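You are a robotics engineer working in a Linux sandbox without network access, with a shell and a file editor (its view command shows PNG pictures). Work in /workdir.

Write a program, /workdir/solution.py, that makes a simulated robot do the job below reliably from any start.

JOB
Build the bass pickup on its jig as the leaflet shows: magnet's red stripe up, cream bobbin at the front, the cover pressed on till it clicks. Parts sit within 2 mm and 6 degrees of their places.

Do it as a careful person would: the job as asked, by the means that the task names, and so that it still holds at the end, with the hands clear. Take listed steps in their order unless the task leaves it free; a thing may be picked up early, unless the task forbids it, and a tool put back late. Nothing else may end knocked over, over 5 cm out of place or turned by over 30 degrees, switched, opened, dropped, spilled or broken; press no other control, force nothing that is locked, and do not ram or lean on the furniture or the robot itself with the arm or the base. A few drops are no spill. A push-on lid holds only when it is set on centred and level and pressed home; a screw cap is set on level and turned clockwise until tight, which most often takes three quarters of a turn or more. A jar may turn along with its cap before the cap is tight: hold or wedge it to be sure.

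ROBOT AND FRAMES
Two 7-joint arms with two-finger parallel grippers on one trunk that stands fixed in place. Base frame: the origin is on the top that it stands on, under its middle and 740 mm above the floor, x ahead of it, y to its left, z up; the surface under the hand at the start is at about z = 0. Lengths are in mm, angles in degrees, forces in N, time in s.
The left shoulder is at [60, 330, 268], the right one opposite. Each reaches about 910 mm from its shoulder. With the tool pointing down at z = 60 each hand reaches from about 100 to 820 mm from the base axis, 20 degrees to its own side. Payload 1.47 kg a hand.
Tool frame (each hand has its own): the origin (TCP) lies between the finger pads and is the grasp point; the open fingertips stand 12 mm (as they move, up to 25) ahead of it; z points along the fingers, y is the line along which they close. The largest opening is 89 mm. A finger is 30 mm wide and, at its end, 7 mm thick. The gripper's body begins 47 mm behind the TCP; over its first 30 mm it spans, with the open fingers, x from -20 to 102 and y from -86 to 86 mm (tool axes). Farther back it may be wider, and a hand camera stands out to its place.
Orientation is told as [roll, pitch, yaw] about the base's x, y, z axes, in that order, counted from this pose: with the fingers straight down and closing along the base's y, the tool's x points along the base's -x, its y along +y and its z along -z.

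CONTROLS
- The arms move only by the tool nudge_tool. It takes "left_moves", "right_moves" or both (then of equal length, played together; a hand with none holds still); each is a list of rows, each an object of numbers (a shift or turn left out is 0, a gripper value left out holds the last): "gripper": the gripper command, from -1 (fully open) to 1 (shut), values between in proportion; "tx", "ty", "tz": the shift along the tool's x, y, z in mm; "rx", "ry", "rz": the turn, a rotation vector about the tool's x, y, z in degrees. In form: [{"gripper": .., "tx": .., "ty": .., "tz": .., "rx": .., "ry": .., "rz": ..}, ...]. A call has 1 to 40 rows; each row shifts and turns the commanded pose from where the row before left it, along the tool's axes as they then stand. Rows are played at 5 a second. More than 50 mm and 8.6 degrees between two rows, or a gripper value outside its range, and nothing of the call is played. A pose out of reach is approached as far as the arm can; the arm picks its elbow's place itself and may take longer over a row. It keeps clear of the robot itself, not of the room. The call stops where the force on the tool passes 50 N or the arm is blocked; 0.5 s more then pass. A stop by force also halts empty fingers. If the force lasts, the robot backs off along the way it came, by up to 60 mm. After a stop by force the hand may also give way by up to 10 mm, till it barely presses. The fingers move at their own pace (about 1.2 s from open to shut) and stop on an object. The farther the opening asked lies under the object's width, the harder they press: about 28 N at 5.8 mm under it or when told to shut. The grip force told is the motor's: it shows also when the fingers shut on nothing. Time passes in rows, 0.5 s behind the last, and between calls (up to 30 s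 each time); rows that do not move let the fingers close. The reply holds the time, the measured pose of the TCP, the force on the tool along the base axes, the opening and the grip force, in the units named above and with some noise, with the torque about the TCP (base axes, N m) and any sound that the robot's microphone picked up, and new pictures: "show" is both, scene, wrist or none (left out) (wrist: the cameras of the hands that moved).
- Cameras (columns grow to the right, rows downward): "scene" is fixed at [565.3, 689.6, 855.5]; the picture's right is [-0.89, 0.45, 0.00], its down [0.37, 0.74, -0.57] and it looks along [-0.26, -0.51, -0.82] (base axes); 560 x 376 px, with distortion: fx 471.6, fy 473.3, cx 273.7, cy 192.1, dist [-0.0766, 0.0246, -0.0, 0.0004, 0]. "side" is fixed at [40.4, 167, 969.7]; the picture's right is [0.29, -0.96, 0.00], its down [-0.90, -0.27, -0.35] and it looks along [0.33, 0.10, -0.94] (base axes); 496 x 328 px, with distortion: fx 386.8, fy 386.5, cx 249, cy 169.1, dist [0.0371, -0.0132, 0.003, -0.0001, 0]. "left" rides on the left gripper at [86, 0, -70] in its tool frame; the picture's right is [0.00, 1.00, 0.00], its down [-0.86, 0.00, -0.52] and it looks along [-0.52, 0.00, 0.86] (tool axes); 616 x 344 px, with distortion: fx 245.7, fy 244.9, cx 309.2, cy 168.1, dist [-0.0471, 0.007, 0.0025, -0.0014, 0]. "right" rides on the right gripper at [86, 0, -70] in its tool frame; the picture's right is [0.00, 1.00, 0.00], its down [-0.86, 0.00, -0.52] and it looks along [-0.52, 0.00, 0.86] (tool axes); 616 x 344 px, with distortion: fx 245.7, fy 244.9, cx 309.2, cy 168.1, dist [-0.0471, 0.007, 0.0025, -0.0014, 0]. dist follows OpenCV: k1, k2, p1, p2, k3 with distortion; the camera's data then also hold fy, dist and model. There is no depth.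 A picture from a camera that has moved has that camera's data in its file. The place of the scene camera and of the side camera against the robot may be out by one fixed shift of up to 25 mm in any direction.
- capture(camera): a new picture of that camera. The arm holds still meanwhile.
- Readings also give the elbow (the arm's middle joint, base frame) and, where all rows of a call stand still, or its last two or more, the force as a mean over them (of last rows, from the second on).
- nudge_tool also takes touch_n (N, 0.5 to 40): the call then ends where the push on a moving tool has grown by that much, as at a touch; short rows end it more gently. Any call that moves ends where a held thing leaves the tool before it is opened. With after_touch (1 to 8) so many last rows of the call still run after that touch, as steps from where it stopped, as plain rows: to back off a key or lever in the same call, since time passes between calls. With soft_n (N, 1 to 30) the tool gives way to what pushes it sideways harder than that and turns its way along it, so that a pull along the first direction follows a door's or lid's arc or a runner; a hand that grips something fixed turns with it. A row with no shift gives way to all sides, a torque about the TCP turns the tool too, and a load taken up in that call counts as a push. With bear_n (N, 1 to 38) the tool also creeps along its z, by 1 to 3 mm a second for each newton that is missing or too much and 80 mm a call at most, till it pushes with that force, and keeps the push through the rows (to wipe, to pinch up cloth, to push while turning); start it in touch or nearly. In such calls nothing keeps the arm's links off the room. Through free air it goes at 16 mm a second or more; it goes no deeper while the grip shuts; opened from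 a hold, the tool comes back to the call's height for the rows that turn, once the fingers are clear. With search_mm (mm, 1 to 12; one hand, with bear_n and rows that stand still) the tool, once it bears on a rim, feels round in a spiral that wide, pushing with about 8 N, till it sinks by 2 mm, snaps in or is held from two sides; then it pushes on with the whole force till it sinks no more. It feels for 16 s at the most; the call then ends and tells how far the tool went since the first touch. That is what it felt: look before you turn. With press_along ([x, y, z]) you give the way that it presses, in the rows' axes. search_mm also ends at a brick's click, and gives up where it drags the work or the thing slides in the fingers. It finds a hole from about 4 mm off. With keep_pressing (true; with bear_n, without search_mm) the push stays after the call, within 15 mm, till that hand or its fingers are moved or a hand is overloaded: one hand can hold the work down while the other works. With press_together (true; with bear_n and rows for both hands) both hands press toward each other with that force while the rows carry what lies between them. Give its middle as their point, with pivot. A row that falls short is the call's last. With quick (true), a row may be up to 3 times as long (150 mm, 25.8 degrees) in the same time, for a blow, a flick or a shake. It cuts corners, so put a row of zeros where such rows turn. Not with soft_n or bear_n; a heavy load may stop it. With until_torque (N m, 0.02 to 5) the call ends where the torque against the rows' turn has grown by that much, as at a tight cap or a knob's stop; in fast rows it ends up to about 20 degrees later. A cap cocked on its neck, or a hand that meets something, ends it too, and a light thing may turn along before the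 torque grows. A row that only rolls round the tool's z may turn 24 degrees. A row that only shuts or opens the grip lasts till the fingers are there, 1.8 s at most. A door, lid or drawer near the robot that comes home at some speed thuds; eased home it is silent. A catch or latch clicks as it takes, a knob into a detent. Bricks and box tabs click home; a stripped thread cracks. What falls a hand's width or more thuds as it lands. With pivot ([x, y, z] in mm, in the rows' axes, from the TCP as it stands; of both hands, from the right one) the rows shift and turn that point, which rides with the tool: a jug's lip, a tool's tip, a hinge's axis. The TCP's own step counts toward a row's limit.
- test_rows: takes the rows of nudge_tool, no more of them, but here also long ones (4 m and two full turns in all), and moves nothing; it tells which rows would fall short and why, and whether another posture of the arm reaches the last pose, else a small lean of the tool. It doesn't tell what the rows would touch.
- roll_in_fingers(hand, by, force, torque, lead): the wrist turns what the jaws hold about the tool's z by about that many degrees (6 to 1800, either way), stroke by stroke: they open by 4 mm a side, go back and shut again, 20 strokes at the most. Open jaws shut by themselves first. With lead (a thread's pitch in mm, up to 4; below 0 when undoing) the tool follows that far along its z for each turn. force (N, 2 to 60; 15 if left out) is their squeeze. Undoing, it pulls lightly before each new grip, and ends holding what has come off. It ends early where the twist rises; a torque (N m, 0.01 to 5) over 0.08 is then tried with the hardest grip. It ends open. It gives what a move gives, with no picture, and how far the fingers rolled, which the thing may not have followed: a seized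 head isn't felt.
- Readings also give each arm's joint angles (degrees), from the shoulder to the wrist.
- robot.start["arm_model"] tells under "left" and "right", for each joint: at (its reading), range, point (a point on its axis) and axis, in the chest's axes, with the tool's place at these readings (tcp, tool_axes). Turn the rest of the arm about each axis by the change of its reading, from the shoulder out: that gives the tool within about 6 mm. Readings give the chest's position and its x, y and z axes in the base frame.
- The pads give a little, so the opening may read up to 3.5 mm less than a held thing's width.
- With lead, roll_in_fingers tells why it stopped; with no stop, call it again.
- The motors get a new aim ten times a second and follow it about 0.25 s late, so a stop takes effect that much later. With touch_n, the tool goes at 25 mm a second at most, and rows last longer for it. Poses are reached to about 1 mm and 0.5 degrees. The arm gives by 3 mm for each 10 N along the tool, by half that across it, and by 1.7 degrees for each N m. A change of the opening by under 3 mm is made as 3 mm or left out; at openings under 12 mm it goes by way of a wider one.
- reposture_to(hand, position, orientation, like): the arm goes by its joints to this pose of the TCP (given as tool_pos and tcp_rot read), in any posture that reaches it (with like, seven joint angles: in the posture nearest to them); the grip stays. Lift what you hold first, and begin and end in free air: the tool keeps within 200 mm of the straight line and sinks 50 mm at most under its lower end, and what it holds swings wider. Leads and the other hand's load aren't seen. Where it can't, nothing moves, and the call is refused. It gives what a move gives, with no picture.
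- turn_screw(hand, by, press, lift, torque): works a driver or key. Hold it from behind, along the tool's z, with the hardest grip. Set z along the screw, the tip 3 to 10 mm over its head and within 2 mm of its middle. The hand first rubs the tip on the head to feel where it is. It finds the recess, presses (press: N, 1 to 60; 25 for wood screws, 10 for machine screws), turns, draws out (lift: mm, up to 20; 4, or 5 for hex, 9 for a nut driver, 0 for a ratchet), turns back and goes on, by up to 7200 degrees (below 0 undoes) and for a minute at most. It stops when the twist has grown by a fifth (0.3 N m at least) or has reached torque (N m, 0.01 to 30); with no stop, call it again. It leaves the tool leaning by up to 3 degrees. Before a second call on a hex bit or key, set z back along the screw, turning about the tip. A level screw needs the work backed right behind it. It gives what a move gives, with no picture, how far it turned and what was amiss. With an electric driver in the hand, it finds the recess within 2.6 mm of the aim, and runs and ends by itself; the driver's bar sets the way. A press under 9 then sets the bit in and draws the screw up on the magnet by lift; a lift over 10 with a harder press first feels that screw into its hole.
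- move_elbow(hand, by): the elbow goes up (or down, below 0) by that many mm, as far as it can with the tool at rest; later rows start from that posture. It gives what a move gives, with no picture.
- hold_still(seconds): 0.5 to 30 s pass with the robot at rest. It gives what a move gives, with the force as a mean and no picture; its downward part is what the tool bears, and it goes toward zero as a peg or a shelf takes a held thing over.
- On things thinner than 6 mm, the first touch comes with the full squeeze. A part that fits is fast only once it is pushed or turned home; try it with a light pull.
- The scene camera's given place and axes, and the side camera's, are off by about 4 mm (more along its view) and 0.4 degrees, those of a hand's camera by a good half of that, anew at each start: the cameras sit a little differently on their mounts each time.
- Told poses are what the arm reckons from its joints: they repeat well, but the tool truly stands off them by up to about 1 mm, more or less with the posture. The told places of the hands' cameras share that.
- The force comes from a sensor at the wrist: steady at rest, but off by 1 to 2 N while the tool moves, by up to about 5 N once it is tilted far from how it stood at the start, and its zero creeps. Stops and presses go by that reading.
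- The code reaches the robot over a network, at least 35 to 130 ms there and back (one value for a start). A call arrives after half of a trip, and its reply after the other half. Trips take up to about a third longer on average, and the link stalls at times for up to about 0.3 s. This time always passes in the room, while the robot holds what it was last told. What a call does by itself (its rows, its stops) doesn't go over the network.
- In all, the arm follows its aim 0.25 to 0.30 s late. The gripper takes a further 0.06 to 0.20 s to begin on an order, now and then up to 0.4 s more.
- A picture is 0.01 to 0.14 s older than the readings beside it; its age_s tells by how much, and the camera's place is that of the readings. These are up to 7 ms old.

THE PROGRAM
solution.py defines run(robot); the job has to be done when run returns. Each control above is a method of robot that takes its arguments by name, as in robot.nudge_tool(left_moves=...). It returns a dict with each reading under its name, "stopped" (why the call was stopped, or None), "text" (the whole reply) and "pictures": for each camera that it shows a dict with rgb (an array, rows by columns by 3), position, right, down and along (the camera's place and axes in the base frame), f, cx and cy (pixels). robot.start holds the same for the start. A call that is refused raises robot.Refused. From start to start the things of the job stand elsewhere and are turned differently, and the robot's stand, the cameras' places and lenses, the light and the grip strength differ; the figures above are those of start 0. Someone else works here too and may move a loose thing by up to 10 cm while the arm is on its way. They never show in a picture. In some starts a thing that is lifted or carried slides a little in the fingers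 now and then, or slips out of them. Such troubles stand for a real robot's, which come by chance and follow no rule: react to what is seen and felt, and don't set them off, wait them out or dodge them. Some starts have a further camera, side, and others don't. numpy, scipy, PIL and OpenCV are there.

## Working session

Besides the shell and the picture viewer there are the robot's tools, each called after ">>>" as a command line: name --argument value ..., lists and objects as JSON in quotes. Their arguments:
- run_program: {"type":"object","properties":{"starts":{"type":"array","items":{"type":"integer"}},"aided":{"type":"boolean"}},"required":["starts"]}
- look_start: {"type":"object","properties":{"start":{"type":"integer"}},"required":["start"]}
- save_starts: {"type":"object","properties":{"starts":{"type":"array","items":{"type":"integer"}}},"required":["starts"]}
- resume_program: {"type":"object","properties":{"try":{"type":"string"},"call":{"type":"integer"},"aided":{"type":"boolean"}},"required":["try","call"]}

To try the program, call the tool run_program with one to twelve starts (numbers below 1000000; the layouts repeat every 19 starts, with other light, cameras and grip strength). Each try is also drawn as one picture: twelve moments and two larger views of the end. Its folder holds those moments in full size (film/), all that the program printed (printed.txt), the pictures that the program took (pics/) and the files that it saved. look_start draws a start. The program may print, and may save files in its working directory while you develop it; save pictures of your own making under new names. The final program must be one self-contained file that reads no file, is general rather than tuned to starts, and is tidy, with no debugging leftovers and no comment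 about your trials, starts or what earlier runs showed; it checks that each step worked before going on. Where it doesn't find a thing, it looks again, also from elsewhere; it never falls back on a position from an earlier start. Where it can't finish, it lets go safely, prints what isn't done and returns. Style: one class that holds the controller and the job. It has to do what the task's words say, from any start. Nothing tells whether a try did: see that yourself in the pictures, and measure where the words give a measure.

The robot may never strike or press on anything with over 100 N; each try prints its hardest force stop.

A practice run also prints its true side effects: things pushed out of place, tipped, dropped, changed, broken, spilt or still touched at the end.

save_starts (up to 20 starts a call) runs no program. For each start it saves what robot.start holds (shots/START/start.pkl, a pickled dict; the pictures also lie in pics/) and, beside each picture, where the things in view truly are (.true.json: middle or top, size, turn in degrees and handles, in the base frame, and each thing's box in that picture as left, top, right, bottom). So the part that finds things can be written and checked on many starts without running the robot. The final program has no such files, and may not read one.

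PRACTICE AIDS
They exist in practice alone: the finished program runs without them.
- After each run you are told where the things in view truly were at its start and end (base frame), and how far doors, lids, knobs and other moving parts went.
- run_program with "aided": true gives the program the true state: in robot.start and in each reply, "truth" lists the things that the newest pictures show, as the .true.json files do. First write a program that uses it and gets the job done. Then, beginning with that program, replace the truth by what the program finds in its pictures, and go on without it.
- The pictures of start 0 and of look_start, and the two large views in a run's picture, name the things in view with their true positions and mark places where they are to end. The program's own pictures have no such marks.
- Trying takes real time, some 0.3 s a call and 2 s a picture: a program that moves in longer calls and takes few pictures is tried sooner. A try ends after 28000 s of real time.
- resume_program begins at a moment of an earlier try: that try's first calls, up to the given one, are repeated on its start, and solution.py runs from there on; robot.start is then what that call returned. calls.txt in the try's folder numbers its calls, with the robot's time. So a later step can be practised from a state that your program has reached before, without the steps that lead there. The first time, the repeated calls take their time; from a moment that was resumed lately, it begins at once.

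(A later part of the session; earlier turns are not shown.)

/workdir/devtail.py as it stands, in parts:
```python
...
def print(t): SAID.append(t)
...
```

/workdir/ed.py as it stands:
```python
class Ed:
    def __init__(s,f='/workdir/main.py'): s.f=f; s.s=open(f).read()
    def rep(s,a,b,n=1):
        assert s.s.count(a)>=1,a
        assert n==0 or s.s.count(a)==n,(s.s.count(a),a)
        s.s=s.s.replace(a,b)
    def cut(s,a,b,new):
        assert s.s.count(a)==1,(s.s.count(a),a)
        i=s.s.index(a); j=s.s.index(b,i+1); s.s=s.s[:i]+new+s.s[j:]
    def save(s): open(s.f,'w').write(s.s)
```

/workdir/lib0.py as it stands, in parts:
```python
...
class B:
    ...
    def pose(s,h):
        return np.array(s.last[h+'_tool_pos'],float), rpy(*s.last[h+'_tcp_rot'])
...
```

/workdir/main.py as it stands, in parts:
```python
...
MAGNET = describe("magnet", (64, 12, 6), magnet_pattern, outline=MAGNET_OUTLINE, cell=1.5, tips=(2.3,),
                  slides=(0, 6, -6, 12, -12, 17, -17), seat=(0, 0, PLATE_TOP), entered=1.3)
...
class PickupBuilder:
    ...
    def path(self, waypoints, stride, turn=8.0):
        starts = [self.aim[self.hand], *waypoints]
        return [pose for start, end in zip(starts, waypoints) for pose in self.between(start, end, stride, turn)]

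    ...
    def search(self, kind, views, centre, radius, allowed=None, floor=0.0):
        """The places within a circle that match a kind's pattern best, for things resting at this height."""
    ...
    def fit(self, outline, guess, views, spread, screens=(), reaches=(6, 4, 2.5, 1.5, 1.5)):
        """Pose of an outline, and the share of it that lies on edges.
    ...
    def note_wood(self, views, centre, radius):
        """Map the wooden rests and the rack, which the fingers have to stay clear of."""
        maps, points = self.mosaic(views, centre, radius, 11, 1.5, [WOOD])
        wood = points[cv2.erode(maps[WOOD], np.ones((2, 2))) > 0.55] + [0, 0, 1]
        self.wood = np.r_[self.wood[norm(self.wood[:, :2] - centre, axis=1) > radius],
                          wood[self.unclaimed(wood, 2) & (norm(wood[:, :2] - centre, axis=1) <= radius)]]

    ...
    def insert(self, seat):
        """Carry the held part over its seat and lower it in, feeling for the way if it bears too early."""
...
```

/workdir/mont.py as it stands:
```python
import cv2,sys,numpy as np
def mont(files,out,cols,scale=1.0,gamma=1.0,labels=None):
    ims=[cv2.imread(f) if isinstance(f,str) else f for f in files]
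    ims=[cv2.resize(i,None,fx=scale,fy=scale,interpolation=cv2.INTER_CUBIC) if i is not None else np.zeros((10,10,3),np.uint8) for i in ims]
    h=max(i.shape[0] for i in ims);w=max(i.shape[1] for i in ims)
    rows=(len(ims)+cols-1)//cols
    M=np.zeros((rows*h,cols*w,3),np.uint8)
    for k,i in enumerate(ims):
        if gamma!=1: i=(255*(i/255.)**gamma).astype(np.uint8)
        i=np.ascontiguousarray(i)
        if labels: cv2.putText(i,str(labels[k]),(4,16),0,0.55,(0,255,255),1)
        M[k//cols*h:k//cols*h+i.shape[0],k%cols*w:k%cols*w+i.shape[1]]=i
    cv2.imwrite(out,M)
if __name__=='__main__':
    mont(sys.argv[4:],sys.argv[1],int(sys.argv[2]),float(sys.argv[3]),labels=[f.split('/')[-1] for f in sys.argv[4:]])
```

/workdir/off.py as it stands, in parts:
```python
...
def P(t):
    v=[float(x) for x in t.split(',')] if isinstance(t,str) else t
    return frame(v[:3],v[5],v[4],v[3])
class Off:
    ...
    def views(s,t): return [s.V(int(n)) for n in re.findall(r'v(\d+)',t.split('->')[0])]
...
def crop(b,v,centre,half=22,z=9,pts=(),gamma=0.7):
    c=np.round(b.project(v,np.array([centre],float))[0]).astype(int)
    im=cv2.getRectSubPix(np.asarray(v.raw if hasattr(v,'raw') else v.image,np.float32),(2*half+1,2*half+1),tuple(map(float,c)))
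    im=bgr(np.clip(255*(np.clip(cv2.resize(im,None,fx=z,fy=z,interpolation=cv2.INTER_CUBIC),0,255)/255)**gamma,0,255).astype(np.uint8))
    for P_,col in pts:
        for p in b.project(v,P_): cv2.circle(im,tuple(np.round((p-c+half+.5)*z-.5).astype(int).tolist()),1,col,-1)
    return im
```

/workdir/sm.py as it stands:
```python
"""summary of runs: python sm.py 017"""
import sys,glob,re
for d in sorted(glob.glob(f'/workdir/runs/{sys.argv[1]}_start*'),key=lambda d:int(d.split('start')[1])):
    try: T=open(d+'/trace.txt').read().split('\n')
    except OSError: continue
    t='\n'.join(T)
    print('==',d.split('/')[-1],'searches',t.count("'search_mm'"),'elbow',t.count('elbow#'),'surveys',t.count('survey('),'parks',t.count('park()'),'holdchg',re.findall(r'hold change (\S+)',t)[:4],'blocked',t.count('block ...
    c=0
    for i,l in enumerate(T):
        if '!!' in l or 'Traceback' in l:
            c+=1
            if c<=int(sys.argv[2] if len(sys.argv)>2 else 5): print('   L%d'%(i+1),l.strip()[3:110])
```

>>> run_program --starts '[0,3,5,8,14,15,16,18]'

```text
start 0: the program ran to its end; ended at 697 s after 343 calls; force stops 0; side effects: pu pole2 is still touched; picture: runs/017_start0/film.png
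truly, at the start (base frame, mm): brass baseplate middle [306.0, 337.0, 9.0], turned 92.0 degrees; bar magnet middle [465.0, 210.0, 3.0], turned 51.0 degrees; cream bobbin middle [564.0, 228.0, 7.0], turned -124.0 degrees; black bobbin middle [532.0, 348.0, 7.0], turned -142.0 degrees; pole piece middle [263.0, 59.0, 13.0], turned 118.0 degrees; pole piece middle [203.0, 186.0, 13.0], turned 112.0 degrees; pole piece middle [68.0, 160.0, 13.0], turned 114.0 degrees; pole piece middle [350.0, 56.0, 13.0], turned -12.0 degrees; pole piece middle [514.0, 253.0, 13.0], turned 174.0 degrees; pole piece middle [435.0, 242.0, 5.0], turned 45.0 degrees; pole piece middle [214.0, 276.0, 13.0], turned -15.0 degrees; pole piece middle [390.0, 159.0, 13.0], turned 141.0 degrees; pickup cover middle [291.0, -16.0, 11.0], turned -154.0 degrees; leaflet middle [608.0, 16.0, 133.0], turned -146.0 degrees; magnet rest middle [424.0, 127.0, 5.0], turned -135.0 degrees; pole rack middle [191.0, 92.0, 7.0], turned -135.0 degrees
truly, at the end (base frame, mm): brass baseplate middle [353.0, 198.0, 29.0], turned 45.0 degrees; bar magnet middle [353.0, 197.0, 25.0], turned 45.0 degrees; cream bobbin middle [345.0, 205.0, 35.0], turned -135.0 degrees; black bobbin middle [362.0, 189.0, 35.0], turned -135.0 degrees; pole piece middle [364.0, 225.0, 35.0], turned -147.0 degrees; pole piece middle [377.0, 538.0, 45.0], turned 8.0 degrees; pole piece middle [368.0, 196.0, 35.0], turned 79.0 degrees; pole piece middle [325.0, 185.0, 35.0], turned -146.0 degrees; pole piece middle [435.0, 242.0, 5.0], turned 45.0 degrees; pole piece middle [382.0, 210.0, 35.0], turned -145.0 degrees; pickup cover middle [291.0, -16.0, 11.0], turned -154.0 degrees; baseplate rest middle [456.0, 371.0, 6.0], turned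 -135.0 degrees; duct tape middle [219.0, -446.0, 24.0], turned -115.0 degrees; magnet rest middle [424.0, 127.0, 5.0], turned -135.0 degrees
10 setbacks; While clearing the hand: the left hand did not get where it was sent

start 3: the program ran to its end; ended at 508 s after 228 calls; force stops 9, the hardest at 68 N; side effects: pu pole1 is still touched; picture: runs/017_start3/film.png
truly, at the start (base frame, mm): brass baseplate middle [509.0, 172.0, 17.0], turned 120.0 degrees; bar magnet middle [410.0, 129.0, 5.0], turned 151.0 degrees; cream bobbin middle [499.0, 227.0, 7.0], turned -128.0 degrees; black bobbin middle [492.0, 294.0, 7.0], turned -130.0 degrees; pole piece middle [102.0, 61.0, 13.0], turned -47.0 degrees; pole piece middle [245.0, 73.0, 5.0], turned 7.0 degrees; pole piece middle [157.0, 188.0, 13.0], turned 41.0 degrees; pole piece middle [215.0, 313.0, 13.0], turned -178.0 degrees; pole piece middle [190.0, -21.0, 13.0], turned 35.0 degrees; pole piece middle [419.0, 173.0, 13.0], turned 27.0 degrees; pole piece middle [226.0, 26.0, 13.0], turned 167.0 degrees; pole piece middle [46.0, 203.0, 13.0], turned -105.0 degrees; pickup cover middle [346.0, 71.0, 11.0], turned -173.0 degrees; leaflet middle [623.0, 4.0, 133.0], turned -138.0 degrees; magnet rest middle [438.0, 124.0, 5.0], turned -128.0 degrees; baseplate rest middle [456.0, 371.0, 6.0], turned -135.0 degrees
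truly, at the end (base frame, mm): brass baseplate middle [353.0, 198.0, 29.0], turned 45.0 degrees; bar magnet middle [353.0, 198.0, 25.0], turned -135.0 degrees; cream bobbin middle [345.0, 206.0, 35.0], turned -135.0 degrees; black bobbin middle [361.0, 190.0, 35.0], turned -135.0 degrees; pole piece middle [102.0, 61.0, 13.0], turned -47.0 degrees; pole piece middle [377.0, 531.0, 54.0], turned -137.0 degrees; pole piece middle [338.0, 199.0, 35.0], turned 146.0 degrees; pole piece middle [351.0, 213.0, 35.0], turned -126.0 degrees; pole piece middle [190.0, -21.0, 13.0], turned 35.0 degrees; pole piece middle [365.0, 226.0, 35.0], turned 95.0 degrees; pole piece middle [226.0, 26.0, 13.0], turned 167.0 degrees; pole piece middle [46.0, 203.0, 13.0], turned -105.0 degrees; pickup cover middle [346.0, 71.0, 11.0], turned -173.0 degrees; baseplate rest middle [456.0, 371.0, 6.0], turned -135.0 degrees; duct tape middle [219.0, -446.0, 24.0], turned -115.0 degrees; magnet rest middle [439.0, 124.0, 5.0], turned -127.0 degrees
9 setbacks; While clearing the hand: the left hand did not get where it was sent

start 5: the program ran to its end; ended at 979 s after 413 calls; force stops 0; side effects: none; picture: runs/017_start5/film.png
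truly, at the start (base frame, mm): brass baseplate middle [451.0, 314.0, 21.0], turned 106.0 degrees; bar magnet middle [456.0, 147.0, 3.0], turned 144.0 degrees; cream bobbin middle [579.0, 266.0, 7.0], turned 12.0 degrees; black bobbin middle [475.0, 225.0, 7.0], turned -102.0 degrees; pole piece middle [76.0, 103.0, 13.0], turned 13.0 degrees; pole piece middle [364.0, 69.0, 13.0], turned 164.0 degrees; pole piece middle [430.0, 51.0, 13.0], turned 119.0 degrees; pole piece middle [306.0, -85.0, 13.0], turned 63.0 degrees; pole piece middle [322.0, 300.0, 13.0], turned -127.0 degrees; pole piece middle [252.0, 250.0, 13.0], turned -138.0 degrees; pole piece middle [330.0, 243.0, 9.0], turned 29.0 degrees; pole piece middle [364.0, 115.0, 13.0], turned -71.0 degrees; pickup cover middle [255.0, -3.0, 11.0], turned -122.0 degrees; leaflet middle [529.0, -47.0, 133.0], turned -132.0 degrees; baseplate rest middle [449.0, 376.0, 6.0], turned -132.0 degrees; magnet rest middle [424.0, 127.0, 5.0], turned -135.0 degrees
truly, at the end (base frame, mm): brass baseplate middle [354.0, 198.0, 29.0], turned 45.0 degrees; bar magnet middle [456.0, 147.0, 3.0], turned 144.0 degrees; cream bobbin middle [579.0, 266.0, 7.0], turned 12.0 degrees; black bobbin middle [475.0, 225.0, 7.0], turned -102.0 degrees; pole piece middle [76.0, 103.0, 13.0], turned 13.0 degrees; pole piece middle [364.0, 69.0, 13.0], turned 164.0 degrees; pole piece middle [430.0, 51.0, 13.0], turned 119.0 degrees; pole piece middle [306.0, -85.0, 13.0], turned 63.0 degrees; pole piece middle [322.0, 300.0, 13.0], turned -127.0 degrees; pole piece middle [252.0, 250.0, 13.0], turned -138.0 degrees; pole piece middle [330.0, 243.0, 9.0], turned 29.0 degrees; pole piece middle [364.0, 115.0, 13.0], turned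 -71.0 degrees; pickup cover middle [255.0, -3.0, 11.0], turned -122.0 degrees; magnet rest middle [426.0, 126.0, 5.0], turned -136.0 degrees; leaflet middle [529.0, -47.0, 133.0], turned -132.0 degrees; baseplate rest middle [449.0, 376.0, 6.0], turned -132.0 degrees
8 setbacks; Stopped: too many setbacks. Not fitted: magnet, cream bobbin, black bobbin, cover; poles in: 0 of 8.

start 8: the program ran to its end; ended at 577 s after 287 calls; force stops 0; side effects: none; picture: runs/017_start8/film.png
truly, at the start (base frame, mm): brass baseplate middle [268.0, 131.0, 16.0], turned -1.0 degrees; bar magnet middle [358.0, 101.0, 9.0], turned 128.0 degrees; cream bobbin middle [133.0, 155.0, 7.0], turned 31.0 degrees; black bobbin middle [143.0, 40.0, 7.0], turned -18.0 degrees; pole piece middle [514.0, 29.0, 13.0], turned -150.0 degrees; pole piece middle [242.0, 229.0, 13.0], turned -98.0 degrees; pole piece middle [625.0, 131.0, 13.0], turned -106.0 degrees; pole piece middle [603.0, -96.0, 13.0], turned -75.0 degrees; pole piece middle [260.0, -104.0, 13.0], turned 42.0 degrees; pole piece middle [387.0, -114.0, 13.0], turned 68.0 degrees; pole piece middle [589.0, 11.0, 13.0], turned 34.0 degrees; pole piece middle [350.0, -143.0, 13.0], turned 168.0 degrees; pickup cover middle [470.0, 156.0, 11.0], turned -18.0 degrees; leaflet middle [396.0, 367.0, 133.0], turned 0.0 degrees; magnet rest middle [319.0, 129.0, 5.0], turned 1.0 degrees; pole rack middle [500.0, -30.0, 7.0], turned 0.0 degrees
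truly, at the end (base frame, mm): brass baseplate middle [310.0, 10.0, 29.0], turned 0.0 degrees; bar magnet middle [311.0, 10.0, 25.0], turned 0.0 degrees; cream bobbin middle [310.0, -2.0, 35.0], turned 0.0 degrees; black bobbin middle [311.0, 22.0, 35.0], turned 0.0 degrees; pole piece middle [282.0, 22.0, 35.0], turned 168.0 degrees; pole piece middle [338.0, -2.0, 35.0], turned -128.0 degrees; pole piece middle [320.0, 22.0, 35.0], turned -146.0 degrees; pole piece middle [340.0, 22.0, 35.0], turned -103.0 degrees; pole piece middle [301.0, -2.0, 35.0], turned 16.0 degrees; pole piece middle [282.0, -2.0, 35.0], turned 34.0 degrees; pole piece middle [301.0, 22.0, 35.0], turned -14.0 degrees; pole piece middle [320.0, -2.0, 35.0], turned 123.0 degrees; pickup cover middle [310.0, 10.0, 33.0], turned 0.0 degrees; leaflet middle [396.0, 367.0, 133.0], turned 0.0 degrees; magnet rest middle [319.0, 129.0, 5.0], turned 1.0 degrees; pole rack middle [500.0, -30.0, 7.0], turned 0.0 degrees
1 setbacks; The pickup is built and the cover has clicked.

start 14: the program ran to its end; ended at 588 s after 272 calls; force stops 0; side effects: none; picture: runs/017_start14/film.png
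truly, at the start (base frame, mm): brass baseplate middle [553.0, 191.0, 9.0], turned -154.0 degrees; bar magnet middle [428.0, 99.0, 13.0], turned -121.0 degrees; cream bobbin middle [539.0, 259.0, 7.0], turned -124.0 degrees; black bobbin middle [498.0, 317.0, 7.0], turned -122.0 degrees; pole piece middle [145.0, 16.0, 13.0], turned 172.0 degrees; pole piece middle [373.0, 78.0, 13.0], turned 47.0 degrees; pole piece middle [390.0, 3.0, 13.0], turned 93.0 degrees; pole piece middle [256.0, 305.0, 13.0], turned -12.0 degrees; pole piece middle [363.0, 302.0, 13.0], turned -166.0 degrees; pole piece middle [236.0, 232.0, 13.0], turned -139.0 degrees; pole piece middle [444.0, 30.0, 13.0], turned -134.0 degrees; pole piece middle [178.0, -46.0, 13.0], turned -41.0 degrees; pickup cover middle [294.0, 41.0, 11.0], turned -132.0 degrees; baseplate rest middle [456.0, 371.0, 6.0], turned -135.0 degrees; leaflet middle [663.0, 39.0, 133.0], turned -130.0 degrees; magnet rest middle [428.0, 99.0, 5.0], turned -121.0 degrees
truly, at the end (base frame, mm): brass baseplate middle [354.0, 198.0, 29.0], turned -135.0 degrees; bar magnet middle [353.0, 198.0, 25.0], turned 45.0 degrees; cream bobbin middle [345.0, 206.0, 35.0], turned -135.0 degrees; black bobbin middle [362.0, 189.0, 35.0], turned -135.0 degrees; pole piece middle [341.0, 169.0, 35.0], turned -54.0 degrees; pole piece middle [338.0, 199.0, 35.0], turned 131.0 degrees; pole piece middle [382.0, 209.0, 35.0], turned 178.0 degrees; pole piece middle [368.0, 196.0, 35.0], turned 34.0 degrees; pole piece middle [365.0, 226.0, 35.0], turned -124.0 degrees; pole piece middle [352.0, 213.0, 35.0], turned -80.0 degrees; pole piece middle [325.0, 186.0, 35.0], turned -67.0 degrees; pole piece middle [355.0, 182.0, 35.0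], turned 76.0 degrees; pickup cover middle [354.0, 198.0, 33.0], turned 45.0 degrees; magnet rest middle [428.0, 99.0, 5.0], turned -121.0 degrees; pole rack middle [191.0, 92.0, 7.0], turned -135.0 degrees; baseplate rest middle [456.0, 371.0, 6.0], turned -135.0 degrees
0 setbacks; The pickup is built and the cover has clicked.

start 15: the program ran to its end; ended at 671 s after 325 calls; force stops 0; side effects: none; picture: runs/017_start15/film.png
truly, at the start (base frame, mm): brass baseplate middle [560.0, -89.0, 9.0], turned 75.0 degrees; bar magnet middle [341.0, -108.0, 13.0], turned 152.0 degrees; cream bobbin middle [477.0, -156.0, 7.0], turned -161.0 degrees; black bobbin middle [477.0, -93.0, 7.0], turned -161.0 degrees; pole piece middle [145.0, -45.0, 13.0], turned 4.0 degrees; pole piece middle [77.0, -57.0, 13.0], turned 26.0 degrees; pole piece middle [167.0, 102.0, 13.0], turned -176.0 degrees; pole piece middle [326.0, 84.0, 13.0], turned 148.0 degrees; pole piece middle [205.0, -35.0, 13.0], turned -174.0 degrees; pole piece middle [281.0, 178.0, 13.0], turned -8.0 degrees; pole piece middle [425.0, 53.0, 13.0], turned -128.0 degrees; pole piece middle [244.0, 48.0, 13.0], turned -83.0 degrees; pickup cover middle [232.0, -118.0, 11.0], turned 148.0 degrees; leaflet middle [359.0, -310.0, 133.0], turned -175.0 degrees; magnet rest middle [340.0, -110.0, 5.0], turned 180.0 degrees; baseplate rest middle [535.0, 40.0, 6.0], turned 180.0 degrees
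truly, at the end (base frame, mm): brass baseplate middle [340.0, -10.0, 29.0], turned 0.0 degrees; bar magnet middle [340.0, -10.0, 25.0], turned -180.0 degrees; cream bobbin middle [340.0, 1.0, 35.0], turned -180.0 degrees; black bobbin middle [340.0, -22.0, 35.0], turned -180.0 degrees; pole piece middle [330.0, -21.0, 35.0], turned 77.0 degrees; pole piece middle [311.0, -22.0, 35.0], turned 63.0 degrees; pole piece middle [330.0, 1.0, 35.0], turned -127.0 degrees; pole piece middle [349.0, 2.0, 35.0], turned -166.0 degrees; pole piece middle [349.0, -21.0, 35.0], turned -116.0 degrees; pole piece middle [368.0, -21.0, 35.0], turned 37.0 degrees; pole piece middle [368.0, 2.0, 35.0], turned -82.0 degrees; pole piece middle [311.0, 1.0, 35.0], turned -34.0 degrees; pickup cover middle [340.0, -10.0, 33.0], turned 180.0 degrees; magnet rest middle [340.0, -110.0, 5.0], turned 180.0 degrees; leaflet middle [359.0, -310.0, 133.0], turned -175.0 degrees; pole rack middle [150.0, 30.0, 7.0], turned 180.0 degrees
2 setbacks; The pickup is built and the cover has clicked.

start 16: the program ran to its end; ended at 621 s after 282 calls; force stops 0; side effects: none; picture: runs/017_start16/film.png
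truly, at the start (base frame, mm): brass baseplate middle [458.0, 362.0, 20.0], turned -63.0 degrees; bar magnet middle [341.0, 51.0, 3.0], turned 66.0 degrees; cream bobbin middle [483.0, 100.0, 7.0], turned -142.0 degrees; black bobbin middle [468.0, 275.0, 7.0], turned -132.0 degrees; pole piece middle [249.0, 216.0, 13.0], turned 1.0 degrees; pole piece middle [168.0, -39.0, 13.0], turned -18.0 degrees; pole piece middle [322.0, -67.0, 13.0], turned -152.0 degrees; pole piece middle [455.0, 163.0, 13.0], turned 121.0 degrees; pole piece middle [227.0, 173.0, 13.0], turned 111.0 degrees; pole piece middle [224.0, 30.0, 13.0], turned 15.0 degrees; pole piece middle [414.0, 158.0, 13.0], turned 15.0 degrees; pole piece middle [414.0, 66.0, 13.0], turned 123.0 degrees; pickup cover middle [265.0, -21.0, 11.0], turned -139.0 degrees; leaflet middle [523.0, -59.0, 133.0], turned -135.0 degrees; magnet rest middle [389.0, 92.0, 5.0], turned -135.0 degrees; baseplate rest middle [415.0, 343.0, 6.0], turned -131.0 degrees
truly, at the end (base frame, mm): brass baseplate middle [318.0, 162.0, 29.0], turned -135.0 degrees; bar magnet middle [318.0, 161.0, 25.0], turned -135.0 degrees; cream bobbin middle [310.0, 170.0, 35.0], turned -135.0 degrees; black bobbin middle [327.0, 154.0, 35.0], turned -135.0 degrees; pole piece middle [317.0, 177.0, 35.0], turned 77.0 degrees; pole piece middle [307.0, 133.0, 35.0], turned 100.0 degrees; pole piece middle [320.0, 147.0, 35.0], turned 10.0 degrees; pole piece middle [347.0, 174.0, 35.0], turned -167.0 degrees; pole piece middle [303.0, 164.0, 35.0], turned -171.0 degrees; pole piece middle [290.0, 150.0, 35.0], turned 126.0 degrees; pole piece middle [330.0, 190.0, 35.0], turned 78.0 degrees; pole piece middle [333.0, 160.0, 35.0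], turned -143.0 degrees; pickup cover middle [318.0, 162.0, 33.0], turned 45.0 degrees; magnet rest middle [389.0, 92.0, 5.0], turned -135.0 degrees; pole rack middle [156.0, 57.0, 7.0], turned -135.0 degrees; baseplate rest middle [414.0, 343.0, 6.0], turned -132.0 degrees
0 setbacks; The pickup is built and the cover has clicked.

start 18: the program ran to its end; ended at 530 s after 256 calls; force stops 11, the hardest at 58 N; side effects: pu pole4 is still touched; pu pole7 is still touched; picture: runs/017_start18/film.png
truly, at the start (base frame, mm): brass baseplate middle [64.0, -104.0, 9.0], turned -4.0 degrees; bar magnet middle [398.0, 140.0, 3.0], turned -70.0 degrees; cream bobbin middle [221.0, 181.0, 7.0], turned 7.0 degrees; black bobbin middle [171.0, 53.0, 7.0], turned 6.0 degrees; pole piece middle [362.0, -244.0, 13.0], turned -170.0 degrees; pole piece middle [257.0, 78.0, 13.0], turned -160.0 degrees; pole piece middle [496.0, -211.0, 13.0], turned -115.0 degrees; pole piece middle [351.0, 74.0, 13.0], turned -163.0 degrees; pole piece middle [419.0, 45.0, 13.0], turned 120.0 degrees; pole piece middle [310.0, 217.0, 13.0], turned 7.0 degrees; pole piece middle [340.0, -76.0, 13.0], turned 68.0 degrees; pole piece middle [431.0, 30.0, 5.0], turned 33.0 degrees; pickup cover middle [491.0, 179.0, 11.0], turned 173.0 degrees; leaflet middle [383.0, 349.0, 133.0], turned 0.0 degrees; magnet rest middle [310.0, 110.0, 5.0], turned 0.0 degrees; pole rack middle [500.0, -30.0, 7.0], turned 0.0 degrees
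truly, at the end (base frame, mm): brass baseplate middle [310.0, 10.0, 29.0], turned 0.0 degrees; bar magnet middle [309.0, 10.0, 25.0], turned 180.0 degrees; cream bobbin middle [310.0, -2.0, 35.0], turned 0.0 degrees; black bobbin middle [309.0, 22.0, 35.0], turned 0.0 degrees; pole piece middle [300.0, -2.0, 35.0], turned 168.0 degrees; pole piece middle [338.0, -2.0, 35.0], turned 149.0 degrees; pole piece middle [300.0, 22.0, 35.0], turned -134.0 degrees; pole piece middle [281.0, -2.0, 35.0], turned 147.0 degrees; pole piece middle [385.0, -224.0, 38.0], turned -104.0 degrees; pole piece middle [281.0, 22.0, 35.0], turned -9.0 degrees; pole piece middle [319.0, -2.0, 35.0], turned 36.0 degrees; pole piece middle [388.0, -204.0, 42.0], turned -119.0 degrees; pickup cover middle [491.0, 179.0, 11.0], turned 173.0 degrees; leaflet middle [383.0, 349.0, 133.0], turned 0.0 degrees; pole rack middle [500.0, -30.0, 7.0], turned 0.0 degrees; baseplate rest middle [118.0, -58.0, 6.0], turned -35.0 degrees
9 setbacks; While clearing the hand: the right hand did not get where it was sent
```

```bash
cd /workdir
python sm.py 017 4
```

```text
== 017_start0 searches 6 elbow 31 surveys 2 parks 1 holdchg ['[-0.3,0.8,-1.2,2.9,0.3,-0.1]'] blocked 9 #343 t697 r1541
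   L291 the part slipped out of the fingers #250 t519 r1156
   L346 the left hand did not get where it was sent #299 t629 r1354
   L353 the left hand did not get where it was sent #304 t637 r1378
   L361 the left hand did not get where it was sent #310 t647 r1404
== 017_start3 searches 2 elbow 10 surveys 1 parks 1 holdchg [] blocked 0 #228 t508 r1077
   L224 the left hand did not get where it was sent #183 t439 r903
   L231 the left hand did not get where it was sent #188 t447 r923
   L238 the left hand did not get where it was sent #193 t455 r943
   L246 the left hand did not get where it was sent #199 t464 r968
== 017_start5 searches 0 elbow 34 surveys 35 parks 1 holdchg [] blocked 0 #411 t976 r1662
   L61 the fingers met something beside the magnet #50 t127 r218
   L88 the fingers met something beside the magnet #72 t179 r299
   L115 the fingers met something beside the magnet #94 t230 r380
   L143 the fingers met something beside the magnet #117 t282 r465
== 017_start8 searches 3 elbow 3 surveys 2 parks 1 holdchg ['[-0.1,-0.2,-0.7,-2.1,0.1,0.0]'] blocked 0 #285 t574 r1240
   L59 the magnet could not be measured #44 t115 r204
== 017_start14 searches 4 elbow 5 surveys 1 parks 1 holdchg [] blocked 0 #270 t585 r1293
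== 017_start15 searches 5 elbow 7 surveys 3 parks 1 holdchg [] blocked 0 #323 t669 r1487
   L85 the cream bobbin is not between the fingers #71 t174 r304
   L114 the part slipped out of the fingers #95 t227 r391
== 017_start16 searches 4 elbow 3 surveys 3 parks 1 holdchg ['[-0.5,0.3,-1.3,2.3,-0.1,0.2]'] blocked 0 #280 t618 r1355
== 017_start18 searches 4 elbow 4 surveys 1 parks 1 holdchg [] blocked 0 #256 t530 r1154
   L258 the right hand did not get where it was sent #223 t472 r994
   L264 the right hand did not get where it was sent #227 t479 r1013
   L270 the right hand did not get where it was sent #231 t486 r1033
   L276 the right hand did not get where it was sent #235 t494 r1054
```

```bash
cd /workdir; for s in 3 0 18; do echo "== $s"; awk '/stand_up/{c++} c>=1' runs/017_start$s/trace.txt | grep -v "things\|c=[01]\.[0-9]*>$" | sed 's/the force on the tool changed by as much as/TOUCH/' | cut -c1-175 | head -17; done
```

```text
== 3
 stand_up(<lying pole [244.9,72.1,0.0,0.0,0.0,90.0] s=0.88>) #155 t368 r776
  measure_lying_pole(<lying pole [244.9,72.1,0.0,0.0,0.0,90.0] s=0.88>) #155 t368 r776
   search([v156 v157 v158 v159]) -> [<lying pole [244.2,73.5,0.0,0.0,0.0,96.0] s=0.94>]
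  choose() -> None
  take(<lying pole [244.2,73.5,0.0,0.0,0.0,96.0] s=0.88> <[244.2,73.5,25.5,0.0,0.0,96.0] c=0.01>) #159 t383 r802
   play#162 ['touch_n'] [244.2,73.2,25.9,0.2,0.2,95.9] F[0.3,-0.3,0.6] op16.9 gf0  
   play#163 [] [244.2,73.2,25.8,0.2,0.2,95.9] F[0.2,-0.3,0.5] op9.1 gf28  
  put_down() #164 t394 r819
   play#166 ['touch_n'] [373.0,531.0,25.6,0.3,0.3,-57.5] F[0.2,-0.2,0.9] op9.1 gf28 TOUCH  
   play#167 [] [372.1,531.4,25.6,0.3,0.2,-57.5] F[0.1,0.0,0.6] op16.4 gf0  
  measure_lying_pole(<lying pole [373.8,530.5,0.0,0.0,0.0,-57.4] s=1.00>) #168 t406 r846
   search([v169 v170 v171 v172]) -> [<lying pole [373.1,530.5,0.0,0.0,0.0,123.0] s=0.94>]
  take(<lying pole [373.1,530.5,0.0,0.0,0.0,123.0] s=1.00> <[363.0,546.0,25.7,0.0,53.0,123.0] c=0.36>) #173 t422 r870
   play#176 ['touch_n'] [362.4,546.5,27.0,0.1,53.0,123.1] F[0.8,-0.1,1.4] op16.9 gf0 TOUCH  
   play#177 ['touch_n'] [362.8,546.6,27.0,0.1,53.0,123.2] F[-0.8,-0.2,3.9] op16.9 gf1  
   play#178 [] [362.8,546.7,26.9,0.1,53.0,123.2] F[-0.5,1.0,3.5] op9.1 gf28  
  put_down() #179 t433 r887
== 0
 stand_up(<lying pole [182.1,156.8,0.0,0.0,0.0,30.0] s=0.84>) #262 t546 r1204
  choose() -> <[179.6,161.1,25.6,0.0,0.0,120.0] c=3.08>
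  measure_lying_pole(<lying pole [182.1,156.8,0.0,0.0,0.0,30.0] s=0.84>) #263 t546 r1205
   elbow#265 left [42.0, 539.8, 478.0] -> [-22.1, 491.0, 503.9] J[59, -47, -15, 165, -13, 62, -124] None
   search([v266 v268 v270 v272]) -> [<lying pole [180.7,156.8,0.0,0.0,0.0,27.0] s=0.80>]
  choose() -> None
  choose() -> <[178.4,161.3,25.6,0.0,0.0,117.0] c=3.16>
  take(<lying pole [180.7,156.8,0.0,0.0,0.0,27.0] s=0.84> <[178.4,161.3,25.6,0.0,0.0,117.0] c=3.16>) #273 t563 r1232
   elbow#274 left [-135.0, 391.9, 484.1] -> [-72.0, 441.9, 510.0] J[45, -45, 14, 177, 14, 48, 126] None
   play#277 ['touch_n'] [178.7,161.3,25.4,-0.2,-0.2,117.1] F[0.0,0.2,0.2] op31.6 gf0  
   play#278 [] [178.6,161.3,25.5,-0.2,-0.2,117.1] F[0.1,0.2,0.5] op25.2 gf28  
  put_down() #279 t576 r1252
   play#281 ['touch_n'] [370.5,526.3,26.6,-0.2,-0.2,-147.5] F[0.1,0.3,0.0] op24.8 gf28 TOUCH  
   play#282 [] [370.4,526.4,26.6,-0.2,-0.2,-147.5] F[0.2,0.2,0.1] op31.9 gf0  
  measure_lying_pole(<lying pole [373.8,530.1,0.0,0.0,0.0,122.5] s=1.00>) #283 t588 r1277
   search([v284 v285 v286 v287]) -> [<lying pole [375.2,528.7,0.0,0.0,0.0,123.0] s=0.97>]
  take(<lying pole [375.2,528.7,0.0,0.0,0.0,123.0] s=1.00> <[365.0,544.2,25.7,0.0,53.0,123.0] c=0.36>) #288 t605 r1305
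== 18
 stand_up(<lying pole [431.1,29.5,0.0,0.0,0.0,120.0] s=0.82>) #209 t431 r919
  measure_lying_pole(<lying pole [431.1,29.5,0.0,0.0,0.0,120.0] s=0.82>) #209 t431 r919
   search([v210 v211 v212 v213]) -> [<lying pole [430.4,30.2,0.0,0.0,0.0,123.0] s=0.85>]
  take(<lying pole [430.4,30.2,0.0,0.0,0.0,123.0] s=0.82> <[420.3,45.8,25.7,0.0,53.0,123.0] c=0.50>) #214 t447 r944
   elbow#215 right [248.0, -312.1, 497.9] -> [194.9, -259.9, 524.0] J[18, 21, 28, 116, -14, 46, -125] None
   play#218 ['touch_n'] [420.4,46.2,27.3,-0.2,53.0,122.6] F[-0.7,-0.7,3.0] op17.2 gf1  
   play#219 [] [420.1,46.5,27.1,0.0,53.0,123.2] F[-0.7,-0.6,3.1] op9.2 gf28  
  put_down() #220 t463 r969
    unreachable [369.0,-195.8,-6.8,0.3,-37.0,140.0] right hand would fall short: row 7, 8, 9 (row 7: the arm would meet the robot's body; short by 0.0 mm and 8.0 degrees; no c
   play#223 [] [382.2,-233.1,51.7,175.9,-87.5,83.6] F[-0.2,-0.7,-1.2] op9.2 gf28 the force on the tool passed its limit at 50 
   !! the right hand did not get where it was sent #223 t472 r994
recover() #223 t472 r994
 put_down() #224 t473 r997
   unreachable [369.0,-195.8,-6.8,0.3,-37.0,140.0] right hand would fall short: row 8, 9, 10 (row 8: the arm would meet the robot's body; short by 0.0 mm and 8.0 degrees; anot
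  play#227 [] [386.4,-232.7,52.5,162.2,-87.6,98.2] F[2.0,-1.0,-1.4] op9.2 gf27 the force on the tool passed its limit at 50 
  !! the right hand did not get where it was sent #227 t479 r1013
recover() #227 t479 r1013
```

```bash
cd /workdir; sed -n 48,62p runs/017_start5/trace.txt | cut -c1-160; echo; sed -n 48,60p runs/017_start8/trace.txt | grep -v choose | cut -c1-160; echo; sed -n 283,296p runs/017_start0/trace.txt | grep -v choose| cut -c1-160; echo; sed -n 106,116p runs/017_start15/trace.txt | grep -v choose| cut -c1-160
cat > /tmp/a.py <<'E'
import sys; sys.path.insert(0,'/workdir')
from off import *
o=Off('017_start5'); b=o.b
t=next(t for t in o.T[47:] if 'fit([' in t); vs=o.views(t); pose=P(re.search(r'\[\[(.*?)\]',t).group(1))
b.things=[SimpleNamespace(kind=MAGNET,score=1,pose=pose)]
b.note_wood(vs,pose[:2,3],60); print(len(b.wood))
A=[crop(b,v,(*pose[:2,3],5),75,3,[(b.wood,(0,255,0))]) for v in vs]
mont(A,'view/a.png',2,1)
E
python /tmp/a.py
```

```text
 is_seated -> True
fit_part(magnet False) #41 t113 r196
 choose() -> <[469.0,136.0,26.9,0.0,0.0,140.0] c=13.45>
 measure(<magnet [456.0,146.9,0.0,0.0,0.0,140.0] s=0.52> <[469.0,136.0,26.9,0.0,0.0,140.0] c=13.45>) #42 t113 r197
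  choose() -> <[456.0,146.9,97.1,0.0,0.0,-130.0] c=0.19>
  search([v44 v45]) -> [<magnet [457.5,146.9,0.0,0.0,0.0,140.0] s=0.63>]
  fit([v44 v45]) -> [[456.6,146.8,-0.3,0.0,0.0,144.1] 0.84]
  align() -> [456.2,145.9,-2.0,8.5,-0.2,144.4]
  fit([v44 v45]) -> [[456.4,146.7,-1.1,2.2,0.6,144.4] 0.90]
 choose() -> <[470.5,137.8,26.0,2.2,0.6,144.4] c=17.92>
 take(<magnet [456.4,146.7,-1.1,2.2,0.6,144.4] s=0.52> <[470.5,137.8,26.0,2.2,0.6,144.4] c=17.92>) #46 t121 r210
  play#49 ['touch_n'] [470.2,137.6,35.1,2.0,0.6,144.5] F[0.3,-0.1,0.4] op19.6 gf0 the force on the tool changed by as much as  
  play#50 ['touch_n'] [470.4,137.5,35.1,2.1,0.6,144.5] F[0.0,0.1,0.6] op19.6 gf0 the force on the tool changed by as much as  
  !! the fingers met something beside the magnet #50 t127 r218
recover() #50 t127 r218

 measure(<magnet [359.1,101.0,0.0,0.0,0.0,120.0] s=0.52> <[359.1,101.0,26.9,0.0,0.0,-60.0] c=0.12>) #41 t107 r190
  search([v43 v44]) -> [<magnet [356.1,98.0,0.0,0.0,0.0,130.0] s=0.23>]
  fit([v43 v44]) -> [[355.2,98.3,0.0,0.0,-0.0,133.9] 0.60]
  align() -> [356.1,100.5,2.9,1.4,-10.6,128.1]
  fit([v43 v44]) -> [[357.1,100.6,5.1,-1.9,-10.3,128.4] 0.58]
  align() -> [356.5,100.1,2.8,1.2,-14.8,125.6]
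  fit([v43 v44]) -> [[357.1,100.7,5.3,-2.0,-10.9,128.1] 0.58]
  align() -> [356.1,99.6,2.1,2.3,-12.8,127.8]
  fit([v43 v44]) -> [[355.6,99.5,2.0,-0.4,-6.0,130.7] 0.61]
  !! the magnet could not be measured #44 t115 r204
recover() #44 t115 r204

  fit([v243]) -> [[69.2,159.4,0.0,-0.0,-0.0,0.0] 0.62]
 take(<pole [69.2,159.4,0.0,-0.0,-0.0,0.0] s=0.82> <[71.8,155.0,40.5,0.0,-12.0,120.0] c=1.51>) #243 t507 r1135
  elbow#244 left [141.1, 495.9, 501.1] -> [134.1, 495.1, 505.0] J[105, -46, -32, 174, -20, 60, 36] None
  play#247 ['touch_n'] [72.1,154.4,40.3,0.0,-12.0,119.9] F[-0.1,0.1,0.2] op16.8 gf0  
  play#248 [] [72.1,154.5,40.3,0.0,-12.0,119.9] F[-0.1,0.1,0.2] op9.6 gf28  
 insert([356.8,182.3,21.6,0.0,0.0,-134.6]) #249 t516 r1150
  play#250 [] [233.1,165.8,98.3,-0.2,-11.9,155.8] F[-0.3,0.0,0.1] op0.0 gf23 the held thing left the tool; the commanded  
  !! the part slipped out of the fingers #250 t519 r1156
recover() #250 t519 r1156
 play#251 [] [233.0,165.8,98.2,-0.2,-11.9,155.7] F[-0.3,-0.1,0.0] op0.0 gf22  
fit_pole(6 True) #251 t520 r1157
 is_filled(6) #251 t520 r1157
  elbow#252 left [90.8, 474.1, 527.0] -> [34.9, 415.1, 552.0] J[61, -26, -22, 162, -7, 54, 23] None

  fit([v88 v89]) -> [[554.7,-130.9,-0.6,0.0,-0.0,19.9] 0.95]
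  align() -> [554.4,-130.4,-1.3,2.1,-0.1,19.6]
  fit([v88 v89]) -> [[554.4,-130.6,-0.9,1.7,0.0,19.9] 0.95]
 take(<cream bobbin [554.7,-130.9,-0.6,0.0,-0.0,19.9] s=0.76> <[554.7,-130.9,29.1,-0.0,0.0,-160.1] c=1.73>) #90 t218 r377
  play#93 ['touch_n'] [555.4,-131.2,28.6,-0.0,0.3,-160.3] F[-0.1,-0.6,0.7] op29.5 gf0  
  play#94 [] [555.5,-131.2,28.7,0.1,-0.3,-160.3] F[0.1,-0.4,1.2] op22.3 gf28  
  play#95 [] [555.2,-130.6,74.3,0.1,-0.2,-160.3] F[0.3,-0.6,0.5] op0.0 gf13 the held thing left the tool; the commanded  
  !! the part slipped out of the fingers #95 t227 r391
recover() #95 t227 r391
fit_part(cream bobbin True) #96 t228 r393
218
```

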